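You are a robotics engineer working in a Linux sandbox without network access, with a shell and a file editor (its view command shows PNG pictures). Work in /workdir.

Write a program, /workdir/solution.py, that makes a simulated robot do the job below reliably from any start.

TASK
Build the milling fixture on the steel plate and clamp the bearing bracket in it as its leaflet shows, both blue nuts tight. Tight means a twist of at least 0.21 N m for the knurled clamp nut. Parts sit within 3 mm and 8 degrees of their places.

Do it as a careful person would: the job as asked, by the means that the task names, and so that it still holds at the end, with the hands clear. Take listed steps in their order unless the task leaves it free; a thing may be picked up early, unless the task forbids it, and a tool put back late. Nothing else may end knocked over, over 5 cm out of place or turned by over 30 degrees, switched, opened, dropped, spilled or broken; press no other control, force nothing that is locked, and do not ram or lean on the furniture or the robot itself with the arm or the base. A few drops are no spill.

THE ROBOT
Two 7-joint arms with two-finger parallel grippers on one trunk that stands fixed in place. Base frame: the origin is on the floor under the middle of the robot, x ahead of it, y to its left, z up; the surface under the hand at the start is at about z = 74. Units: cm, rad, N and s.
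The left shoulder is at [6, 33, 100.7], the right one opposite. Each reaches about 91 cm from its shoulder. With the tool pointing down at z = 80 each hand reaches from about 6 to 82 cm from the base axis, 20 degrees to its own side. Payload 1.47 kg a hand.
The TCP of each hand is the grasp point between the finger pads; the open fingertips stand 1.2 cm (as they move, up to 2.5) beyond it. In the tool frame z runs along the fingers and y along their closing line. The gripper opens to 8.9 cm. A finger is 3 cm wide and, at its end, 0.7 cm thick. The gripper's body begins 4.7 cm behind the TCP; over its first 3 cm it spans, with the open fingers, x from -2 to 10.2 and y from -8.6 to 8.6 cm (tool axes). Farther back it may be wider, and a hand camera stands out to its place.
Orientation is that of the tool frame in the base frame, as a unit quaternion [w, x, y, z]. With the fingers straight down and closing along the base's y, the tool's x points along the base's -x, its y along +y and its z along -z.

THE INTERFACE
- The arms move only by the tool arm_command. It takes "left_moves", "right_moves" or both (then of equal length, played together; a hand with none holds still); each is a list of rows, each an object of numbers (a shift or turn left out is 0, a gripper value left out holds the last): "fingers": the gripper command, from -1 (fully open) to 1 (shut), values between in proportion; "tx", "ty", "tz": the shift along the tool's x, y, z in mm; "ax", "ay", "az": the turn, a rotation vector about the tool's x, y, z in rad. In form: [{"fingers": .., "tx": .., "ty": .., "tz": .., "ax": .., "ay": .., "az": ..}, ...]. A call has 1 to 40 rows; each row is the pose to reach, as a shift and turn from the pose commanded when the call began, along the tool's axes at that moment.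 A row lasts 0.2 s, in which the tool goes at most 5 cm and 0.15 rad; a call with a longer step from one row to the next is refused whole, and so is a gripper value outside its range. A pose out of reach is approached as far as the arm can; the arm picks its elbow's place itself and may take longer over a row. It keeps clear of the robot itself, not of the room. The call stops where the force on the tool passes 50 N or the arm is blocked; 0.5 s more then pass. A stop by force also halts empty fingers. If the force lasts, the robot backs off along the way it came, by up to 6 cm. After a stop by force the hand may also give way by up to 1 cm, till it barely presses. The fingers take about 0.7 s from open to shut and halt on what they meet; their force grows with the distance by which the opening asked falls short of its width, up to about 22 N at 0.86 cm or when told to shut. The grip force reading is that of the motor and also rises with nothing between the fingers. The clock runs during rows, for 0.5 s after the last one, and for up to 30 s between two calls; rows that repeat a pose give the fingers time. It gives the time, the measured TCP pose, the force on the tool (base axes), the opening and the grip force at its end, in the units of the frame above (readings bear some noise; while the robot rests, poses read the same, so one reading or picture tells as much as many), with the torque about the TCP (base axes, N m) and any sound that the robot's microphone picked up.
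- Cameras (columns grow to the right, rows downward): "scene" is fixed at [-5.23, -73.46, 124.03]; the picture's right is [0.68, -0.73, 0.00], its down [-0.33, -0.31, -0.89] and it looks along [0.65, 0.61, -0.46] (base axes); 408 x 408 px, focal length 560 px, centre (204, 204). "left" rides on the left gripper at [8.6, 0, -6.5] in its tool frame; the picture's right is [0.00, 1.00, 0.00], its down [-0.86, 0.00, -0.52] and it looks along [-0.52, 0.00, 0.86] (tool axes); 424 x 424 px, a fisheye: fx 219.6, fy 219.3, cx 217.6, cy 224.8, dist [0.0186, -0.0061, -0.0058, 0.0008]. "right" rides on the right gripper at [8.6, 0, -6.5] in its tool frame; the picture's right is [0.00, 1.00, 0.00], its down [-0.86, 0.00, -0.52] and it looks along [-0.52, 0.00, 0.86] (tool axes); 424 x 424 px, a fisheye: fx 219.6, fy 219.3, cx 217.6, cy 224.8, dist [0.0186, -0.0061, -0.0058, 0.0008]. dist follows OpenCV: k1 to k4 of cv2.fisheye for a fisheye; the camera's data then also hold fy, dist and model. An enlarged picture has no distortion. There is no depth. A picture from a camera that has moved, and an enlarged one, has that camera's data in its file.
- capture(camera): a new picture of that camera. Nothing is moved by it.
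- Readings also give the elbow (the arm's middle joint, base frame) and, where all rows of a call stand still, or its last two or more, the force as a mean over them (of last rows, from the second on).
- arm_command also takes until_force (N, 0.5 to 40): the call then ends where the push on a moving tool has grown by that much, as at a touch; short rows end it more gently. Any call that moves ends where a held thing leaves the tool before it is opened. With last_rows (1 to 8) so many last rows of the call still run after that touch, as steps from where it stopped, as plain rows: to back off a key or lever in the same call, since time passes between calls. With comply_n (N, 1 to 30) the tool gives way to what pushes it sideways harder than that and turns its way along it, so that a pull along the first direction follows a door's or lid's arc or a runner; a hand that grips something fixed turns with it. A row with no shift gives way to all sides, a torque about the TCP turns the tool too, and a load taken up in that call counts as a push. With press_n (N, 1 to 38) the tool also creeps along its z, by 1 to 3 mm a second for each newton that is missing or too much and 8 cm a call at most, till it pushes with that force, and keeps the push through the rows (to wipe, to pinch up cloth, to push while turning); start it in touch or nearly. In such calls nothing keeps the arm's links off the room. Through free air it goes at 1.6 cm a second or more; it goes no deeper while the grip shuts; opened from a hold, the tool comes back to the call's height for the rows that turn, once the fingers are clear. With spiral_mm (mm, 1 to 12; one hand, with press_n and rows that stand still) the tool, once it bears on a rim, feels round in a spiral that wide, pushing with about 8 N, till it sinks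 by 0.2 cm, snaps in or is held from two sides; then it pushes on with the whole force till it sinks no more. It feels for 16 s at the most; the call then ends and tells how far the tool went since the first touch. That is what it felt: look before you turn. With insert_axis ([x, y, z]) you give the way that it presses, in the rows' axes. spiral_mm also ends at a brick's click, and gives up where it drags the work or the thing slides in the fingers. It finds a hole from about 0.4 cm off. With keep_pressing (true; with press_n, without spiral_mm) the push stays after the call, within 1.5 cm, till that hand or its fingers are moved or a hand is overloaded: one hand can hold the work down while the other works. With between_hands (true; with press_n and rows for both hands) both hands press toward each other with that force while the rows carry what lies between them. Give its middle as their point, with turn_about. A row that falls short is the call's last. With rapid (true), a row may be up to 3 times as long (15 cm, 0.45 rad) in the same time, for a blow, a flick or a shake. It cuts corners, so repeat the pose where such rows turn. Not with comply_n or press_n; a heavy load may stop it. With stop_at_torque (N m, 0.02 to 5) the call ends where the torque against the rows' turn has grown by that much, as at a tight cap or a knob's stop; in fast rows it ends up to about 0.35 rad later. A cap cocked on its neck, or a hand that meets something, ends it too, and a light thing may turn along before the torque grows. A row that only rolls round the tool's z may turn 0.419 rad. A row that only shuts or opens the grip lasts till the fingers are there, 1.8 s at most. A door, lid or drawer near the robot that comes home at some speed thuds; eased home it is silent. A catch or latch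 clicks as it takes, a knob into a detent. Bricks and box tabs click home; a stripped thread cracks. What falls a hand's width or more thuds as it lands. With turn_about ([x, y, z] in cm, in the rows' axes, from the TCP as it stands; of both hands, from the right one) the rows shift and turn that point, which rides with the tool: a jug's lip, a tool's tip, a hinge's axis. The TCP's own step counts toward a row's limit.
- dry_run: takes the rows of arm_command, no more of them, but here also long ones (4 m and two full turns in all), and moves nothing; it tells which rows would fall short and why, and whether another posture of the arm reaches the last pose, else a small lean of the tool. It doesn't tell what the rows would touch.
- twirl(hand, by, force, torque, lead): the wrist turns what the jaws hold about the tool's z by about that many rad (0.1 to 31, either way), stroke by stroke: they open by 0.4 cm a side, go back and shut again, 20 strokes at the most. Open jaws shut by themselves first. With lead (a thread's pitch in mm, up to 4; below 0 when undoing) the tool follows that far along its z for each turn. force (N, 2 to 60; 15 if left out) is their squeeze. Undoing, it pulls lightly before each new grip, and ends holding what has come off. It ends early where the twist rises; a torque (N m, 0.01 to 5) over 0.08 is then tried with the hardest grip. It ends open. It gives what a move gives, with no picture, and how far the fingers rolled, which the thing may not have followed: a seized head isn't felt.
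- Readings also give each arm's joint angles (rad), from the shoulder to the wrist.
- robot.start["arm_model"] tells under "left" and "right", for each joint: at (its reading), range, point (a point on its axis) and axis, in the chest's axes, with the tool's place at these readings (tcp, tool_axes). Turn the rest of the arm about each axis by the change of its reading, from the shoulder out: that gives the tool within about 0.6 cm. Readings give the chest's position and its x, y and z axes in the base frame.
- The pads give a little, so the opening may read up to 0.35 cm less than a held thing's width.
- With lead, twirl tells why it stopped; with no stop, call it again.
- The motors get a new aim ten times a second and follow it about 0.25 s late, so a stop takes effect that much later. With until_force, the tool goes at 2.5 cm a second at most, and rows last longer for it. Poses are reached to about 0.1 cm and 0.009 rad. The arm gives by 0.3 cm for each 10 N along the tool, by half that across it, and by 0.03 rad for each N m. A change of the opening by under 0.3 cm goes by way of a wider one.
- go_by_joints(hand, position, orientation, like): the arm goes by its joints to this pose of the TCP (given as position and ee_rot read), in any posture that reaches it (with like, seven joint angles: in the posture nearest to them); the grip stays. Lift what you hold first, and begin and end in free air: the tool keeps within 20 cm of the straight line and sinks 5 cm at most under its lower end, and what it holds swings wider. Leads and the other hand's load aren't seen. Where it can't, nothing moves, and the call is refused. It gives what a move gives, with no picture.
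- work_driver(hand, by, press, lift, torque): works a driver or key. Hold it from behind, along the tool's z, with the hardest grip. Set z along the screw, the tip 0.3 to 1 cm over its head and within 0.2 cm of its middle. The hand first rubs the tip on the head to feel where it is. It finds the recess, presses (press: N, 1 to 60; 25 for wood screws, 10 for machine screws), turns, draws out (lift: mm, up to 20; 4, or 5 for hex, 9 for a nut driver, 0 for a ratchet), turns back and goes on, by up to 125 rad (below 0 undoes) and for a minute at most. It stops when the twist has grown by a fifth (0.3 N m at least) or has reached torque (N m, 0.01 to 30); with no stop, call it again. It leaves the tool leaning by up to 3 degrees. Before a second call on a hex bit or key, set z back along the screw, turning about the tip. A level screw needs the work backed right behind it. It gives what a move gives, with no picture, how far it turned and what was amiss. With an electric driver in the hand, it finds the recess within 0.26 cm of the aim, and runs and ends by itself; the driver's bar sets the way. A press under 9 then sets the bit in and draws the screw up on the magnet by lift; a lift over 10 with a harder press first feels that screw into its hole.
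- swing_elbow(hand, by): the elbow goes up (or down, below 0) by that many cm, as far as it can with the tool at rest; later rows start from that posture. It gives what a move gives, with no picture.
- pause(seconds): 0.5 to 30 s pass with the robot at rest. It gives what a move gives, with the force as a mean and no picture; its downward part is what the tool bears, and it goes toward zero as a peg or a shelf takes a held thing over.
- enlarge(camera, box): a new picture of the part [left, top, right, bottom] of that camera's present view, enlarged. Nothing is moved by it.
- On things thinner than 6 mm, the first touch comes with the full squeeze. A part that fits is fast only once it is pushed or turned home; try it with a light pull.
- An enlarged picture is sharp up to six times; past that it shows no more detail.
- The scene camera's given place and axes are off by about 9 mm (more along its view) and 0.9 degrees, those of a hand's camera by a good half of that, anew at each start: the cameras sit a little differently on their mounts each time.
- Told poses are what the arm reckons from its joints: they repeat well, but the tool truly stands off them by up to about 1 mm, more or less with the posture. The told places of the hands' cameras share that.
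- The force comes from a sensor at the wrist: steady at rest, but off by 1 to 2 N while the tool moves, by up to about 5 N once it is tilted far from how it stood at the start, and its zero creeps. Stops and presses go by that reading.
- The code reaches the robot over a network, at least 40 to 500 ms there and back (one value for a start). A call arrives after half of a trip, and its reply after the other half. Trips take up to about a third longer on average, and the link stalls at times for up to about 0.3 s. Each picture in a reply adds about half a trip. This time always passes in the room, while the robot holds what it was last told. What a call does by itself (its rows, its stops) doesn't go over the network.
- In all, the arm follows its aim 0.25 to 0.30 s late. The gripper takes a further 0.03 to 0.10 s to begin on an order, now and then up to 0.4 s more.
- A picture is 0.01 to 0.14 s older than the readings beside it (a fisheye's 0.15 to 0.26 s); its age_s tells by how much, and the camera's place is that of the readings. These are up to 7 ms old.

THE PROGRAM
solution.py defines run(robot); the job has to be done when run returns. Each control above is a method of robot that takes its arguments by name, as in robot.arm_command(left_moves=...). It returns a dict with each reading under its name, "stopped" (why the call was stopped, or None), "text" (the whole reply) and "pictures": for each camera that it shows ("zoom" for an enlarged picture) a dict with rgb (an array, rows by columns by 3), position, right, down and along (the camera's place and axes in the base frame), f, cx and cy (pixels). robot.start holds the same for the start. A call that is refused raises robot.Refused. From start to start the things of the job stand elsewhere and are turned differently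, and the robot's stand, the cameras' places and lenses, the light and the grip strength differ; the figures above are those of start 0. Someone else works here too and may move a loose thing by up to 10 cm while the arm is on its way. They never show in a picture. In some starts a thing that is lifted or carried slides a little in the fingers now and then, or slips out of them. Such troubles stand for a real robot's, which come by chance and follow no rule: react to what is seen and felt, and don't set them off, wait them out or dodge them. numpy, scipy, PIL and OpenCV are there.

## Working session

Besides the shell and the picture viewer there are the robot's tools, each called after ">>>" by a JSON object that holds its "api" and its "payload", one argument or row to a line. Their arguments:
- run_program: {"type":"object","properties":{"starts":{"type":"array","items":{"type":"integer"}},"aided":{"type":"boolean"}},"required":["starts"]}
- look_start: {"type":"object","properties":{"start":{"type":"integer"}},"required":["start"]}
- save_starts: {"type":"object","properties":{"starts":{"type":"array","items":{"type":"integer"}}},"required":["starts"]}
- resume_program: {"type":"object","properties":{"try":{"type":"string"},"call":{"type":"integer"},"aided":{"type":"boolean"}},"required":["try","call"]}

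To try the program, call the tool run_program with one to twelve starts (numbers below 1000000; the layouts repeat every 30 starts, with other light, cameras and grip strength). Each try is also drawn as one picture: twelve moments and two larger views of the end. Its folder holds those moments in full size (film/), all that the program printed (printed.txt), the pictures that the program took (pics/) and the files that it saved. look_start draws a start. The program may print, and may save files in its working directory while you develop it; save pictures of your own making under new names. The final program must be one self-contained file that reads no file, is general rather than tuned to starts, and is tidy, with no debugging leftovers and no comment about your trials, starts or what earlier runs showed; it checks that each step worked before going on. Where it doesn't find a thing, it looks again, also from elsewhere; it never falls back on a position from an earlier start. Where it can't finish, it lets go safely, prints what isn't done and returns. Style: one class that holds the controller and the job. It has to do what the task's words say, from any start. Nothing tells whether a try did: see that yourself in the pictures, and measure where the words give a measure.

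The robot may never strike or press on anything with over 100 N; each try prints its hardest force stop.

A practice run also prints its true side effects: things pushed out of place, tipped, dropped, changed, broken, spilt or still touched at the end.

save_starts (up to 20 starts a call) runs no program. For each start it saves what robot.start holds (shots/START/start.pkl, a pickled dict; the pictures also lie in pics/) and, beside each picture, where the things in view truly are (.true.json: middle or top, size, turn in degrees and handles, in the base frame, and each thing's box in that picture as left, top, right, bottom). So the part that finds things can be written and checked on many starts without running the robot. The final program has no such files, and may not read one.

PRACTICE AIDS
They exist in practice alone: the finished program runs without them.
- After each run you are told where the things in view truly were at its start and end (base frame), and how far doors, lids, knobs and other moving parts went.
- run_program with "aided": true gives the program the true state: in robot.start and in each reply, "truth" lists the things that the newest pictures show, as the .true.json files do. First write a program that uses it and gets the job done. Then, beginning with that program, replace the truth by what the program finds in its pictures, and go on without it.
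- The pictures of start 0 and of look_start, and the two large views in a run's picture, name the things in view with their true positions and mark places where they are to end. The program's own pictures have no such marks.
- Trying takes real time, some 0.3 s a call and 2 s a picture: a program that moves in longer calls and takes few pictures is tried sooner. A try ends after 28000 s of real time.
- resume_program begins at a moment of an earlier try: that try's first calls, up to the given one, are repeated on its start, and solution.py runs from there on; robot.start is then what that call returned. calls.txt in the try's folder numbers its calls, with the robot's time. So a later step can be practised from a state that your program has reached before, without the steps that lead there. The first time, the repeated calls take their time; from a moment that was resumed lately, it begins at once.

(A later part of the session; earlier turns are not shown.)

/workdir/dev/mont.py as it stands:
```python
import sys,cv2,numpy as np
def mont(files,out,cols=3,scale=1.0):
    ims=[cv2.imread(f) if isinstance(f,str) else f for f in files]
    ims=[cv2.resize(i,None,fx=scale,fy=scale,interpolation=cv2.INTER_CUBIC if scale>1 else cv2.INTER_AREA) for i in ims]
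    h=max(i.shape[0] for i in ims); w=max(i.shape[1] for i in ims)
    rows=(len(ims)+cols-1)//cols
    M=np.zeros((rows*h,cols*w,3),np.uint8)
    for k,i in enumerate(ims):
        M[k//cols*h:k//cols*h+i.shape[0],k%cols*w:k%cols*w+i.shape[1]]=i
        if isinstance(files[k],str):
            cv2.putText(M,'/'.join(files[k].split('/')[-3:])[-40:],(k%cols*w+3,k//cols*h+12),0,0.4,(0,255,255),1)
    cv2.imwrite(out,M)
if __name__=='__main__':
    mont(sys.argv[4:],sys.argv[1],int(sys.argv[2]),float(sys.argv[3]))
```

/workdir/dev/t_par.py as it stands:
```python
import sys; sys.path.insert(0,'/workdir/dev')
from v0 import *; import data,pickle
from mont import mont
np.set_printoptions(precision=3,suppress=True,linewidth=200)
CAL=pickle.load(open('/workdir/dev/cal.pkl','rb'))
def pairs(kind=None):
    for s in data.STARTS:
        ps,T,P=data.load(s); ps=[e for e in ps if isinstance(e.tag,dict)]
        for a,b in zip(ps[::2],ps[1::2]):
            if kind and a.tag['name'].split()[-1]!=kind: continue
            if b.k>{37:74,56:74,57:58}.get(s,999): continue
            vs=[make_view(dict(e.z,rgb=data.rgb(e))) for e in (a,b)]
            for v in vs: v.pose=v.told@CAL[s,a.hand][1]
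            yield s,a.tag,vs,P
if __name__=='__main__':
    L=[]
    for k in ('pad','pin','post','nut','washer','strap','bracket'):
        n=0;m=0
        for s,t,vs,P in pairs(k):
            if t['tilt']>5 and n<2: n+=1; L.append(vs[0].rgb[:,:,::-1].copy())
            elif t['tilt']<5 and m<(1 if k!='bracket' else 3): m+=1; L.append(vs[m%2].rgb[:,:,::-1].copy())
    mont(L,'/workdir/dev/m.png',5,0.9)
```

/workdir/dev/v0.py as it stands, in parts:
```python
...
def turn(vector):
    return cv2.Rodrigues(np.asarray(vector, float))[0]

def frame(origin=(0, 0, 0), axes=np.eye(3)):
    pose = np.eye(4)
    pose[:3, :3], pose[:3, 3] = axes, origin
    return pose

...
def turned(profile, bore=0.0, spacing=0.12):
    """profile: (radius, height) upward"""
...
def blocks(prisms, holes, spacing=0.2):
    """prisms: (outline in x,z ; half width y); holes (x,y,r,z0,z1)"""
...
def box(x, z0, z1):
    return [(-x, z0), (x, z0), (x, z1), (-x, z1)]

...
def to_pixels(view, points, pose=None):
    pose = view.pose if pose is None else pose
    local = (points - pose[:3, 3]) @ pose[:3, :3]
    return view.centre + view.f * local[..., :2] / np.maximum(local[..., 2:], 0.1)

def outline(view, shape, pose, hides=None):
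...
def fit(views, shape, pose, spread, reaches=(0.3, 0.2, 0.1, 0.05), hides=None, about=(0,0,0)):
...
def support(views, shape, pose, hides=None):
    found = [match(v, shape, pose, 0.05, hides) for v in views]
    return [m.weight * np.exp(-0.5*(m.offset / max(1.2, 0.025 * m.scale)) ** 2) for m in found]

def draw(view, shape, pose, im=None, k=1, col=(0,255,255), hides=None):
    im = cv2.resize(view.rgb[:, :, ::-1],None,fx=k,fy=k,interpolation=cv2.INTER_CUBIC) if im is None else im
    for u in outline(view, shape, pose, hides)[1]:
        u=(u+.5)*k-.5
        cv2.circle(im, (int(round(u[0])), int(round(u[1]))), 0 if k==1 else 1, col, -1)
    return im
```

View /workdir/dev/m.png

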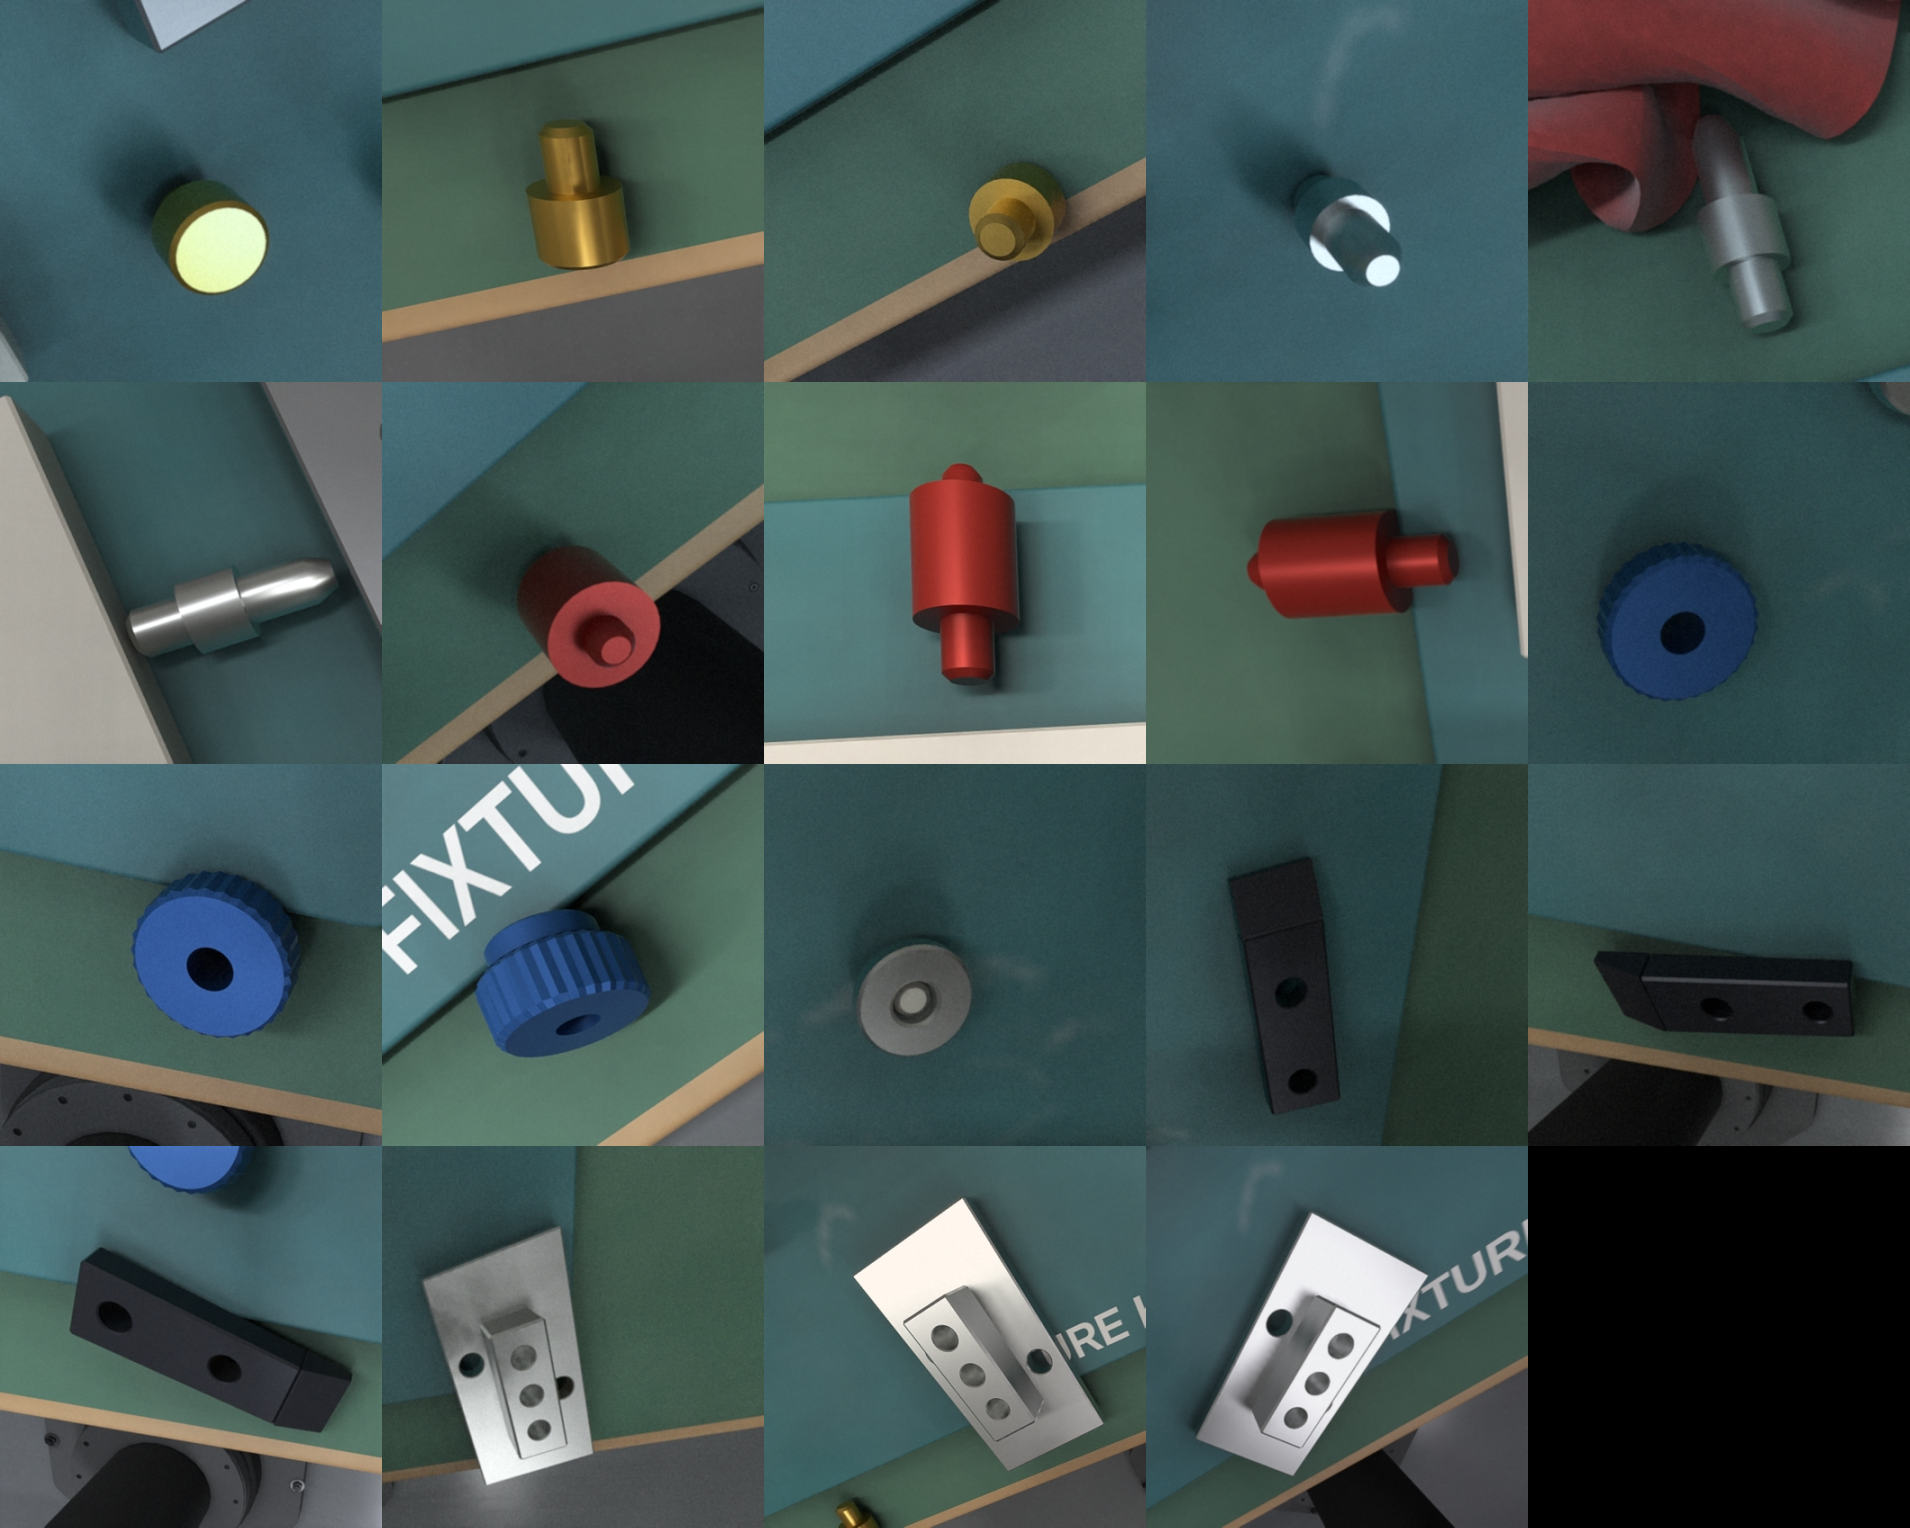

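```bash
cd /workdir; cat >> dev/v0.py <<'E'

def poses_near(views, shape, guess, turns, window, floor, keep=6, hides=None):
    """Coarse search"""
    cell = 0.1
    side = np.arange(-window, window + 1e-6, cell)
    grid = np.stack(np.meshgrid(side, side, np.arange(-2.4, 2.41, 0.2), indexing="ij"), -1).reshape(-1, 3) + guess
    prepared = []
    for view in views:
        shrink = min(1.0, 14 * np.linalg.norm(guess - view.pose[:3, 3]) / view.f)
        size = np.linalg.norm(view.grain, axis=2, keepdims=True)
        field = view.grain / (size + 16)
        field = cv2.resize(cv2.GaussianBlur(field, (0, 0), 0.9 / shrink), None, fx=shrink, fy=shrink, interpolation=cv2.INTER_AREA)
        middle = to_pixels(view, guess)
        shifts = np.rint((to_pixels(view, grid) - middle) * shrink).astype(int)
        prepared.append((view, shrink, middle, np.pad(field, ((200, 200), (200, 200), (0, 0))), shifts - shifts.min(0), shifts.min(0), shifts.max(0)))
    ranked = []
    for axes in turns:
        pose = frame(guess, axes)
        score = np.zeros(len(grid), np.float32)
        for view, shrink, middle, field, shifts, low, high in prepared:
            _, pixels, normals = outline(view, shape, pose, hides)
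            if not len(pixels):
                continue
            cells = np.rint((pixels + 0.5) * shrink - 0.5).astype(int) + 200
            first, last = cells.min(0), cells.max(0)
            stamp = np.zeros((*(last - first + 1)[::-1], 2), np.float32)
            stamp[cells[:, 1] - first[1], cells[:, 0] - first[0]] = np.c_[normals[:, 0] ** 2 - normals[:, 1] ** 2, 2 * normals.prod(1)]
            a, b = first + low, last + high + 1
            table = cv2.matchTemplate(field[a[1]:b[1], a[0]:b[0]], stamp, cv2.TM_CCORR) / np.sqrt(np.square(stamp).sum())
            score += table[shifts[:, 1], shifts[:, 0]]
        bottom = grid[:, 2] + (shape.edges[:, :3] @ axes[2]).min()
        score[(bottom < floor[0] - 0.25) | (bottom > floor[1] + 0.25)] = -9
        best = score.argmax()
        ranked.append((score[best], frame(grid[best], axes)))
    ranked.sort(key=lambda entry: -entry[0])
    return [pose for _, pose in ranked[:keep]]

def leaning(tilts, count):
    return [turn([0, 0, a]) @ turn([0, np.radians(t), 0]) for t in tilts
            for a in np.linspace(0, 2 * np.pi, max(1, round(count * np.sin(np.radians(t)))), endpoint=False)]

def evidence(views, shape, pose, hides=None):
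    s = np.concatenate(support(views, shape, pose, hides))
    return (s - 0.3).sum(), s.mean() if len(s) else 0

def recognise(views, shape, guess, turns, window, floor):
    best = None
    for pose in poses_near(views, shape, guess, turns, window, floor):
        pose = fit(views, shape, pose, [.5, .5, .5, .3, .3, .3], (0.25, 0.2, 0.12, 0.08, 0.05))
        e = evidence(views, shape, pose)
        if best is None or e[0] > best[0][0]:
            best = e, pose
    return best
E
cat > dev/t_rec.py <<'E'
import sys; sys.path.insert(0,'/workdir/dev')
from t_par import *; import time
Q=dict(
 pad=[.35,.5,.15,1.2,.9,.1,.1],
 pin=[.35,.5,.15,1.2,.75,2.4,.5,3.7,.28],
 post=[.35,.5,.15,1.2,1.0,3.5,.45,3.95,.25],
 nut=[.95,.55,1.25,.15,1.38,.15,1.27,.4],
 washer=[1.05,.05,.47],
 strap=[2.4,.5,-2.9,.3,.53],
 bracket=[1.0,2.6,.95,.58,1.6,.5])
def mk(k,q):
    if k=='pad': return turned(np.array([(q[0],0),(q[1],q[2]),(q[1],q[3]),(q[4],q[3]),(q[4],2.6-q[5]),(q[4]-q[6],2.6)])-[0,1.3])
    if k=='pin': return turned(np.array([(q[0],0),(q[1],q[2]),(q[1],q[3]),(q[4],q[3]),(q[4],q[5]),(q[6],q[5]),(q[6],q[7]),(q[8],4.3)])-[0,2.15])
    if k=='post': return turned(np.array([(q[0],0),(q[1],q[2]),(q[1],q[3]),(q[4],q[3]),(q[4],q[5]),(q[6],q[5]),(q[6],q[7]),(q[8],4.3)])-[0,2.15])
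    if k=='nut': return turned(np.array([(q[0],0),(q[0],q[1]),(q[2],q[1]),(q[4],q[1]+q[3]),(q[4],1.8-q[5]),(q[6],1.8)])-[0,.9],q[7])
    if k=='washer': return turned([(q[0],-.3),(q[0],.3-q[1]),(q[0]-q[1],.3)],q[2],.08)
    if k=='strap': return blocks([([(-3.95,-.6),(3.95,-.6),(3.95,q[1]-.6),(q[0],.6),(-3.95,.6)],1.2)],[(q[2],0,q[4],-.6,.6),(q[3],0,q[4],-.6,.6)])
    if k=='bracket': return blocks([(box(5.2,-1.7,q[0]-1.7),2.8),(box(q[1],q[0]-1.7,1.7),q[2])],[(a*1.2,a*1.8,q[3],q[0]-1.7) for a in(-1,1)]+[(a*q[4],0,q[5],1.7) for a in(-1,0,1)])
def turns(k):
    if k in('pad','pin','post'): return leaning((0,75,90,105,180),24)
    if k=='nut': return leaning((0,28,60,90,120,180),16)
    if k=='washer': return leaning((0,),1)
    if k=='bracket': return [turn([0,0,a]) for a in np.radians(np.arange(0,180,4))]
    return [turn([0,0,a])@turn(t) for a in np.radians(np.arange(0,360,6)) for t in ([0,0,0],[.35,0,0],[-.35,0,0],[0,.24,0],[0,-.24,0])]
if __name__=='__main__':
  rng=np.random.default_rng(0); res={}
  for k in sys.argv[1:]:
    sh=mk(k,Q[k]); L=[]; res=[]; t0=time.time()
    for s,t,vs,P in pairs(k):
        g=np.array(t['centre'])+rng.uniform(-1,1,3)*[.8,.8,.5]
        e,p=recognise(vs,sh,g,turns(k),1.2,(74,74.8) if k!='washer' else (75.6,75.6))
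        d=p[:3,3]-t['centre']; tl=np.degrees(np.arccos(p[2,2])); yaw=(np.degrees(np.arctan2(p[1,0],p[0,0]))-t['yaw']+90)%(180 if k=='bracket' else 360)-90
        bad=np.abs(d).max()>.3 or abs(tl-t['tilt'])>5 or (k in('strap','bracket') and abs(yaw)>5)
        if bad: print(k,s,t['centre'],t['tilt'],'->',d,'%.0f %.0f'%(tl,yaw),np.array(e))
        else: res.append((s,t,p,e,d,tl-t['tilt']))
        if (bad and len(L)<8) or len(res)==1: L+=[draw(v,sh,p) for v in vs]
    print(k,len(res),'d',np.mean([r[4] for r in res],0),np.std([r[4] for r in res],0),'tilt',np.std([r[5] for r in res]).round(1),'sup',np.percentile([r[3][1] for r in res],[0,10,50]),'%.1f s'%(time.time()-t0))
    pickle.dump(res,open(f'/workdir/dev/res_{k}.pkl','wb')); mont(L,f'/workdir/dev/m_{k}.png',4,1)
E
python3 dev/t_rec.py pad pin post nut & python3 dev/t_rec.py washer strap bracket; wait
```

```text
washer 30 [55.0, -31.5, 75.9] 0 -> [ 0.206 -0.118  0.355] 14 90 [59.472  0.416]
washer 30 [55.0, -26.0, 75.9] 0 -> [ 0.176 -0.1    0.333] 8 90 [73.9   0.44]
washer 36 [65.0, -16.5, 75.9] 0 -> [0.163 0.084 0.223] 9 90 [56.789  0.411]
washer 36 [65.0, -11.0, 75.9] 0 -> [0.125 0.067 0.194] 8 90 [73.582  0.441]
washer 37 [60.0, -31.5, 75.9] 0 -> [ 0.144 -0.033  0.326] 8 90 [85.133  0.462]
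washer 37 [60.0, -26.0, 75.9] 0 -> [ 0.101 -0.022  0.26 ] 7 90 [92.383  0.476]
washer 38 [60.0, -21.5, 75.9] 0 -> [0.163 0.171 0.176] 13 90 [71.485  0.44 ]
washer 38 [60.0, -16.0, 75.9] 0 -> [0.165 0.171 0.313] 12 90 [78.052  0.452]
washer 40 [65.0, -36.5, 75.9] 0 -> [ 0.014 -0.001  0.18 ] 18 90 [70.186  0.438]
washer 40 [65.0, -31.0, 75.9] 0 -> [ 0.042 -0.036  0.298] 19 90 [71.095  0.441]
washer 43 [60.0, -26.5, 75.9] 0 -> [ 0.005 -0.046  0.293] 10 90 [59.708  0.416]
washer 43 [60.0, -21.0, 75.9] 0 -> [ 0.02  -0.043  0.256] 11 90 [54.181  0.406]
washer 48 [55.0, -21.5, 75.9] 0 -> [ 0.091 -0.     0.162] 9 90 [60.733  0.418]
washer 48 [55.0, -16.0, 75.9] 0 -> [0.117 0.045 0.313] 9 90 [64.487  0.423]
washer 51 [70.0, -16.5, 75.9] 0 -> [ 0.162 -0.02   0.38 ] 11 90 [75.962  0.448]
washer 51 [70.0, -11.0, 75.9] 0 -> [ 0.015 -0.012  0.046] 15 90 [73.647  0.444]
washer 53 [55.0, -21.5, 75.9] 0 -> [ 0.11  -0.089  0.3  ] 14 90 [91.484  0.478]
washer 53 [55.0, -16.0, 75.9] 0 -> [ 0.065 -0.089  0.233] 8 90 [103.968   0.498]
washer 55 [55.0, -31.5, 75.9] 0 -> [-0.089 -0.077  0.244] 15 90 [82.994  0.462]
washer 55 [55.0, -26.0, 75.9] 0 -> [-0.057 -0.046  0.25 ] 15 90 [73.989  0.445]
washer 56 [55.0, -21.5, 75.9] 0 -> [0.258 0.04  0.164] 13 90 [80.327  0.458]
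washer 56 [55.0, -16.0, 75.9] 0 -> [0.195 0.031 0.22 ] 13 90 [69.265  0.435]
washer 57 [60.0, -16.5, 75.9] 0 -> [-0.017 -0.051  0.169] 12 90 [79.214  0.455]
washer 57 [60.0, -11.0, 75.9] 0 -> [-0.025 -0.002  0.204] 10 90 [79.123  0.455]
pad 28 d [0.041 0.021 0.12 ] [0.097 0.08  0.067] tilt 1.3 sup [0.466 0.491 0.594] 14.7 s
pin 38 [75.0, 38.0, 76.1] 0 -> [-0.061 -0.065  0.341] 0 -1 [112.253   0.659]
pin 40 [70.8, 2.2, 75.6] 90 -> [ 0.221  0.216 -0.089] 98 94 [29.761  0.391]
pin 43 [73.3, 20.5, 76.9] 0 -> [-0.014  0.12   0.367] 0 105 [74.655  0.537]
pin 43 [80.3, 21.3, 74.7] 90 -> [-0.094  0.219  0.748] 91 87 [41.617  0.419]
pin 48 [58.0, 38.6, 76.1] 0 -> [ 0.034 -0.078  0.313] 1 256 [77.535  0.546]
pin 56 [39.0, 4.9, 74.7] 90 -> [ 0.023 -0.704  0.692] 90 262 [-26.015   0.217]
pin 13 d [0.031 0.008 0.147] [0.087 0.088 0.103] tilt 0.3 sup [0.359 0.426 0.567] 10.4 s
post 38 [74.9, 24.5, 77.0] 0 -> [-0.1   -0.083  0.316] 1 23 [78.426  0.529]
post 43 [73.1, 17.1, 77.0] 0 -> [-0.01   0.149  0.314] 1 -81 [62.872  0.482]
post 51 [74.3, 45.1, 76.2] 0 -> [ 0.037 -0.079  0.486] 0 125 [56.405  0.464]
post 15 d [0.019 0.019 0.163] [0.11  0.088 0.055] tilt 0.3 sup [0.408 0.439 0.533] 11.3 s
nut 30 [49.3, -23.3, 75.7] 0 -> [ 0.046 -0.167  0.393] 18 -66 [11.716  0.329]
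nut 30 [43.8, -10.9, 75.7] 0 -> [ 0.177 -0.079  0.36 ] 2 197 [34.747  0.384]
nut 37 [61.2, -36.6, 75.7] 0 -> [-0.035 -0.055  0.394] 18 -11 [35.128  0.387]
nut 40 [56.4, -20.8, 75.7] 0 -> [-0.193 -0.003  0.323] 23 139 [30.347  0.375]
nut 43 [51.8, -9.4, 75.7] 0 -> [-0.115 -0.178  0.376] 21 121 [15.311  0.338]
nut 43 [56.3, -4.2, 75.7] 0 -> [-0.091 -0.132  0.462] 19 -32 [8.402 0.321]
nut 48 [42.9, -21.8, 75.7] 0 -> [-0.028 -0.089  0.477] 23 160 [5.921 0.315]
nut 51 [61.7, 16.3, 75.7] 0 -> [0.108 0.022 0.358] 7 71 [24.624  0.359]
nut 53 [42.8, -25.5, 75.7] 0 -> [-0.008 -0.093  0.198] 5 95 [42.478  0.401]
nut 53 [48.5, 0.8, 75.7] 0 -> [-0.045  0.162  0.397] 17 200 [22.774  0.356]
nut 55 [65.6, -43.0, 75.3] 29 -> [-0.268  0.026  0.304] 26 -18 [32.657  0.377]
nut 55 [40.5, -35.5, 74.9] 0 -> [-0.214 -0.051  0.217] 7 194 [35.282  0.385]
nut 56 [45.4, -8.9, 75.7] 0 -> [ 0.079 -0.022  0.38 ] 18 39 [35.191  0.388]
nut 10 d [0.041 0.004 0.181] [0.07  0.077 0.102] tilt 1.8 sup [0.337 0.34  0.393] 12.3 s
numpy/_core/fromnumeric.py:3860: RuntimeWarning: Mean of empty slice.
  return _methods._mean(a, axis=axis, dtype=dtype,
numpy/_core/_methods.py:144: RuntimeWarning: invalid value encountered in scalar divide
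  ret = ret.dtype.type(ret / rcount)
numpy/_core/_methods.py:222: RuntimeWarning: Degrees of freedom <= 0 for slice
  ret = _var(a, axis=axis, dtype=dtype, out=out, ddof=ddof,
numpy/_core/_methods.py:180: RuntimeWarning: invalid value encountered in divide
  arrmean = um.true_divide(arrmean, div, out=arrmean,
numpy/_core/_methods.py:214: RuntimeWarning: invalid value encountered in scalar divide
  ret = ret.dtype.type(ret / rcount)
Traceback (most recent call last):
  File "/workdir/dev/t_rec.py", line 37, in <module>
    print(k,len(res),'d',np.mean([r[4] for r in res],0),np.std([r[4] for r in res],0),'tilt',np.std([r[5] for r in res]).round(1),'sup',np.percentile([r[3][1] for r in res],[0,10,50]),'%.1f s'%(time.time()-t0))
                                                                                                                                        ~~~~~~~~~~~~~^^^^^^^^^^^^^^^^^^^^^^^^^^^^^^^^^^
IndexError: index -1 is out of bounds for axis 0 with size 0
```

```bash
cd /workdir && ls -la dev && cat dev/v0.py
```

```text
total 11160
drwxr-xr-x 2 agent agent    4096 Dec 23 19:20 .
drwxr-xr-x 7 agent agent    4096 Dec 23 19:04 ..
-rw-r--r-- 1 agent agent    3400 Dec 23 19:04 base.py
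-rw-r--r-- 1 agent agent    8005 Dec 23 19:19 cal.pkl
-rw-r--r-- 1 agent agent    4127 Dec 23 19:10 collect.py
-rw-r--r-- 1 agent agent     551 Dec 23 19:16 data.py
-rw-r--r-- 1 agent agent 2338587 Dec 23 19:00 leaf.png
-rw-r--r-- 1 agent agent 3200841 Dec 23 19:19 m.png
-rw-r--r-- 1 agent agent 1853987 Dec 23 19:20 m_nut.png
-rw-r--r-- 1 agent agent  476958 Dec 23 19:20 m_pad.png
-rw-r--r-- 1 agent agent 1630571 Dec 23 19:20 m_pin.png
-rw-r--r-- 1 agent agent 1801432 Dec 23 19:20 m_post.png
-rw-r--r-- 1 agent agent     770 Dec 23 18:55 mont.py
-rw-r--r-- 1 agent agent     449 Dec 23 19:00 mosaic.py
-rw-r--r-- 1 agent agent    4556 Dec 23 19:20 res_nut.pkl
-rw-r--r-- 1 agent agent   11957 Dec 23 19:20 res_pad.pkl
-rw-r--r-- 1 agent agent    5736 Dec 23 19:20 res_pin.pkl
-rw-r--r-- 1 agent agent    6591 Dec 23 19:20 res_post.pkl
-rw-r--r-- 1 agent agent    1799 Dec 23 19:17 t_cal.py
-rw-r--r-- 1 agent agent    2151 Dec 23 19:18 t_cal2.py
-rw-r--r-- 1 agent agent    1041 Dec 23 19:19 t_par.py
-rw-r--r-- 1 agent agent    2816 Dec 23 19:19 t_rec.py
-rw-r--r-- 1 agent agent     586 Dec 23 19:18 t_shape.py
-rw-r--r-- 1 agent agent     823 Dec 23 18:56 truth.py
-rw-r--r-- 1 agent agent   11272 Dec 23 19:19 v0.py
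from types import SimpleNamespace as Record
import cv2
import numpy as np
from scipy.spatial.transform import Rotation
cv2.setNumThreads(1)

def turn(vector):
    return cv2.Rodrigues(np.asarray(vector, float))[0]

def frame(origin=(0, 0, 0), axes=np.eye(3)):
    pose = np.eye(4)
    pose[:3, :3], pose[:3, 3] = axes, origin
    return pose

def apply(pose, points):
    return np.asarray(points, float) @ pose[:3, :3].T + pose[:3, 3]

def invert(pose):
    return frame(-pose[:3, 3] @ pose[:3, :3], pose[:3, :3].T)

def nudge(step):
    return frame(step[:3], turn(step[3:]))

def ring(centre, radius, spacing):
    angle = np.linspace(0, 2 * np.pi, max(8, int(2 * np.pi * radius / spacing)), endpoint=False)
    cos, sin, zero = np.cos(angle), np.sin(angle), 0 * angle
    return np.c_[centre + radius * np.c_[cos, sin, zero], -sin, cos, zero]

def line(start, end, spacing):
    start, way = np.asarray(start, float), np.subtract(end, start)
    length = np.linalg.norm(way)
    count = max(1, round(length / spacing))
    share = (np.arange(count)[:, None] + 0.5) / count
    return np.c_[start + share * way, np.tile(way / length, (count, 1))]

def turned(profile, bore=0.0, spacing=0.12):
    """profile: (radius, height) upward"""
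    profile = np.array(profile, float)
    edges = [ring((0, 0, z), r, spacing) for r, z in profile]
    if bore:
        edges += [ring((0, 0, z), bore, spacing) for z in profile[[0, -1], 1]]
    flanks = []
    for (r0, z0), (r1, z1) in zip(profile, profile[1:]):
        if z1 - z0 > 0.2:
            flanks.append(line((r0, 0, z0), (r1, 0, z1), spacing))
    def inside(p):
        r = np.hypot(p[..., 0], p[..., 1])
        return (r < np.interp(p[..., 2], profile[:, 1], profile[:, 0], 0, 0)) & (r > bore - 1e-9)
    return Record(edges=np.vstack(edges), flanks=np.vstack(flanks), inside=inside, depth=np.ptp(profile[:,1])+0.5)

def blocks(prisms, holes, spacing=0.2):
    """prisms: (outline in x,z ; half width y); holes (x,y,r,z0,z1)"""
    edges = []
    for outline, half in prisms:
        for (x0, z0), (x1, z1) in zip(outline, outline[1:] + outline[:1]):
            edges += [line((x0, y, z0), (x1, y, z1), spacing) for y in (-half, half)]
            edges.append(line((x0, -half, z0), (x0, half, z0), spacing))
    edges += [ring((x, y, z), r, 0.6*spacing) for x, y, r, *levels in holes for z in levels]
    def inside(p):
        solid = np.zeros(p.shape[:-1], bool)
        for outline, half in prisms:
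            within = np.abs(p[..., 1]) < half
            for (x0, z0), (x1, z1) in zip(outline, outline[1:] + outline[:1]):
                within &= (x1 - x0) * (p[..., 2] - z0) > (z1 - z0) * (p[..., 0] - x0)
            solid |= within
        return solid
    return Record(edges=np.vstack(edges), flanks=None, inside=inside, depth=5.0)

def box(x, z0, z1):
    return [(-x, z0), (x, z0), (x, z1), (-x, z1)]

def seen_edges(shape, eye):
    edges = shape.edges
    if shape.flanks is not None:
        r, z, dr, dz = shape.flanks[:, [0, 2, 3, 5]].T
        cos = (r + (eye[2] - z) * dr / dz) / max(np.hypot(*eye[:2]), 1e-6)
        keep = np.abs(cos) < 1
        r, z, dr, dz, cos = r[keep], z[keep], dr[keep], dz[keep], cos[keep]
        for side in (-1, 1):
            angle = np.arctan2(eye[1], eye[0]) + side * np.arccos(cos)
            c, s = np.cos(angle), np.sin(angle)
            edges = np.vstack([edges, np.c_[(r+.003) * c, (r+.003) * s, z, dr * c, dr * s, dz]])
    ray = eye - edges[:, :3]
    ray /= np.linalg.norm(ray, axis=1)[:, None]
    steps = 0.05 + shape.depth * np.linspace(0, 1, 16) ** 2
    hidden = shape.inside(edges[:, None, :3] + ray[:, None] * steps[:, None]).any(1)
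    return edges[~hidden]

def make_view(picture):
    rgb = picture["rgb"]
    smooth = cv2.GaussianBlur(rgb.astype(np.float32), (0, 0), 1.1)
    gx, gy = (cv2.Sobel(smooth, -1, *order, scale=1 / 8) for order in ((1, 0), (0, 1)))
    xx, yy, xy = ((a * b).sum(2) for a, b in ((gx, gx), (gy, gy), (gx, gy)))
    noise = np.percentile((xx + yy)[::3, ::3], 35) + 0.03
    axes = np.array([picture["right"], picture["down"], picture["along"]]).T
    u, _, vt = np.linalg.svd(axes)
    told = frame(picture["position"], u @ vt)
    return Record(rgb=rgb, told=told, pose=told, f=picture["f"], centre=np.array([picture["cx"], picture["cy"]]) - 0.5,
                  grain=np.dstack([xx - yy, 2 * xy]) / np.float32(noise))

def to_pixels(view, points, pose=None):
    pose = view.pose if pose is None else pose
    local = (points - pose[:3, 3]) @ pose[:3, :3]
    return view.centre + view.f * local[..., :2] / np.maximum(local[..., 2:], 0.1)

def outline(view, shape, pose, hides=None):
    edges = seen_edges(shape, apply(invert(pose), view.pose[:3, 3]))
    points = apply(pose, edges[:, :3])
    pixels = to_pixels(view, points)
    along = to_pixels(view, apply(pose, edges[:, :3] + 0.01 * edges[:, 3:])) - pixels
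    length = np.linalg.norm(along, axis=1) + 1e-9
    keep = (pixels > 4).all(1) & (pixels < np.array(view.rgb.shape[1::-1]) - 5).all(1)
    keep &= length > 0.3 * np.median(length)
    if hides:
        keep &= ~hides(view, points)
    normals = along[:, ::-1] * [-1, 1] / length[:, None]
    return edges[keep, :3], pixels[keep], normals[keep]

def match(view, shape, pose, reach, hides=None):
    """reach in cm"""
    points, pixels, normals = outline(view, shape, pose, hides)
    scale = view.f / np.linalg.norm(pose[:3, 3] - view.pose[:3, 3])
    if not len(points):
        return Record(view=view, points=points, found=pixels, normals=normals, weight=np.zeros(0), offset=np.zeros(0), scale=scale)
    span = max(2.5, reach * scale)
    steps = np.arange(-int(span) - 1, int(span) + 2)
    spots = (pixels[:, None] + steps[:, None] * normals[:, None]).astype(np.float32)
    grain = cv2.remap(view.grain, spots, None, cv2.INTER_LINEAR)
    nx, ny = normals.T[..., None]
    edge = np.sqrt(np.maximum(grain[..., 0] * (nx * nx - ny * ny) + grain[..., 1] * 2 * nx * ny, 0))
    low, mid, high = edge[:, :-2], edge[:, 1:-1], edge[:, 2:]
    clear = mid ** 2 / (mid ** 2 + 16) * ((mid > low) & (mid >= high))
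    best = np.argmax(clear * mid ** 0.25 * np.exp(-(steps[1:-1] / span) ** 2), 1)[:, None]
    low, mid, high, clear = (np.take_along_axis(a, best, 1)[:, 0] for a in (low, mid, high, clear))
    offset = steps[1:-1][best[:, 0]] + np.clip(0.5 * (high - low) / np.maximum(2 * mid - low - high, 1e-6), -0.5, 0.5)
    return Record(view=view, points=points, found=pixels + offset[:, None] * normals, normals=normals, weight=clear, offset=offset, scale=scale)

def misfit(m, pose, camera=None):
    return ((to_pixels(m.view, apply(pose, m.points), camera) - m.found) * m.normals).sum(1) / m.scale

def solve(residuals, start, weight, tolerance, spread, rounds=3):
    """Robust least squares with prior spread about zero."""
    x = np.array(start, float)
    r = residuals(x)
    slope = np.array([(residuals(x + d) - r) / 1e-4 for d in 1e-4 * np.eye(len(x))]).T
    step = np.zeros(len(x))
    prior = np.diag(1 / np.square(spread))
    for _ in range(rounds):
        w = weight / (1 + ((r + slope @ step) / tolerance) ** 2) ** 2 / (2*tolerance) ** 2
        step = -np.linalg.solve(slope.T @ (w[:, None] * slope) + prior, slope.T @ (w * r) + prior @ x)
    return x + step

def fit(views, shape, pose, spread, reaches=(0.3, 0.2, 0.1, 0.05), hides=None, about=(0,0,0)):
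    pivot = apply(pose, about)
    def moved(x):
        return frame(pivot + x[:3], turn(x[3:])) @ frame(-pivot) @ pose
    x = np.zeros(6)
    for reach in reaches:
        found = [match(v, shape, moved(x), reach, hides) for v in views]
        tolerance = max(reach / 2, 1.2 / found[0].scale)
        x = solve(lambda x: np.concatenate([misfit(m, moved(x)) for m in found]), x,
                  np.concatenate([m.weight for m in found]), tolerance, spread)
    return moved(x)

def support(views, shape, pose, hides=None):
    found = [match(v, shape, pose, 0.05, hides) for v in views]
    return [m.weight * np.exp(-0.5*(m.offset / max(1.2, 0.025 * m.scale)) ** 2) for m in found]

def draw(view, shape, pose, im=None, k=1, col=(0,255,255), hides=None):
    im = cv2.resize(view.rgb[:, :, ::-1],None,fx=k,fy=k,interpolation=cv2.INTER_CUBIC) if im is None else im
    for u in outline(view, shape, pose, hides)[1]:
        u=(u+.5)*k-.5
        cv2.circle(im, (int(round(u[0])), int(round(u[1]))), 0 if k==1 else 1, col, -1)
    return im

def poses_near(views, shape, guess, turns, window, floor, keep=6, hides=None):
    """Coarse search"""
    cell = 0.1
    side = np.arange(-window, window + 1e-6, cell)
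    grid = np.stack(np.meshgrid(side, side, np.arange(-2.4, 2.41, 0.2), indexing="ij"), -1).reshape(-1, 3) + guess
    prepared = []
    for view in views:
        shrink = min(1.0, 14 * np.linalg.norm(guess - view.pose[:3, 3]) / view.f)
        size = np.linalg.norm(view.grain, axis=2, keepdims=True)
        field = view.grain / (size + 16)
        field = cv2.resize(cv2.GaussianBlur(field, (0, 0), 0.9 / shrink), None, fx=shrink, fy=shrink, interpolation=cv2.INTER_AREA)
        middle = to_pixels(view, guess)
        shifts = np.rint((to_pixels(view, grid) - middle) * shrink).astype(int)
        prepared.append((view, shrink, middle, np.pad(field, ((200, 200), (200, 200), (0, 0))), shifts - shifts.min(0), shifts.min(0), shifts.max(0)))
    ranked = []
    for axes in turns:
        pose = frame(guess, axes)
        score = np.zeros(len(grid), np.float32)
        for view, shrink, middle, field, shifts, low, high in prepared:
            _, pixels, normals = outline(view, shape, pose, hides)
            if not len(pixels):
                continue
            cells = np.rint((pixels + 0.5) * shrink - 0.5).astype(int) + 200
            first, last = cells.min(0), cells.max(0)
            stamp = np.zeros((*(last - first + 1)[::-1], 2), np.float32)
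            stamp[cells[:, 1] - first[1], cells[:, 0] - first[0]] = np.c_[normals[:, 0] ** 2 - normals[:, 1] ** 2, 2 * normals.prod(1)]
            a, b = first + low, last + high + 1
            table = cv2.matchTemplate(field[a[1]:b[1], a[0]:b[0]], stamp, cv2.TM_CCORR) / np.sqrt(np.square(stamp).sum())
            score += table[shifts[:, 1], shifts[:, 0]]
        bottom = grid[:, 2] + (shape.edges[:, :3] @ axes[2]).min()
        score[(bottom < floor[0] - 0.25) | (bottom > floor[1] + 0.25)] = -9
        best = score.argmax()
        ranked.append((score[best], frame(grid[best], axes)))
    ranked.sort(key=lambda entry: -entry[0])
    return [pose for _, pose in ranked[:keep]]

def leaning(tilts, count):
    return [turn([0, 0, a]) @ turn([0, np.radians(t), 0]) for t in tilts
            for a in np.linspace(0, 2 * np.pi, max(1, round(count * np.sin(np.radians(t)))), endpoint=False)]

def evidence(views, shape, pose, hides=None):
    s = np.concatenate(support(views, shape, pose, hides))
    return (s - 0.3).sum(), s.mean() if len(s) else 0

def recognise(views, shape, guess, turns, window, floor):
    best = None
    for pose in poses_near(views, shape, guess, turns, window, floor):
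        pose = fit(views, shape, pose, [.5, .5, .5, .3, .3, .3], (0.25, 0.2, 0.12, 0.08, 0.05))
        e = evidence(views, shape, pose)
        if best is None or e[0] > best[0][0]:
            best = e, pose
    return best
```

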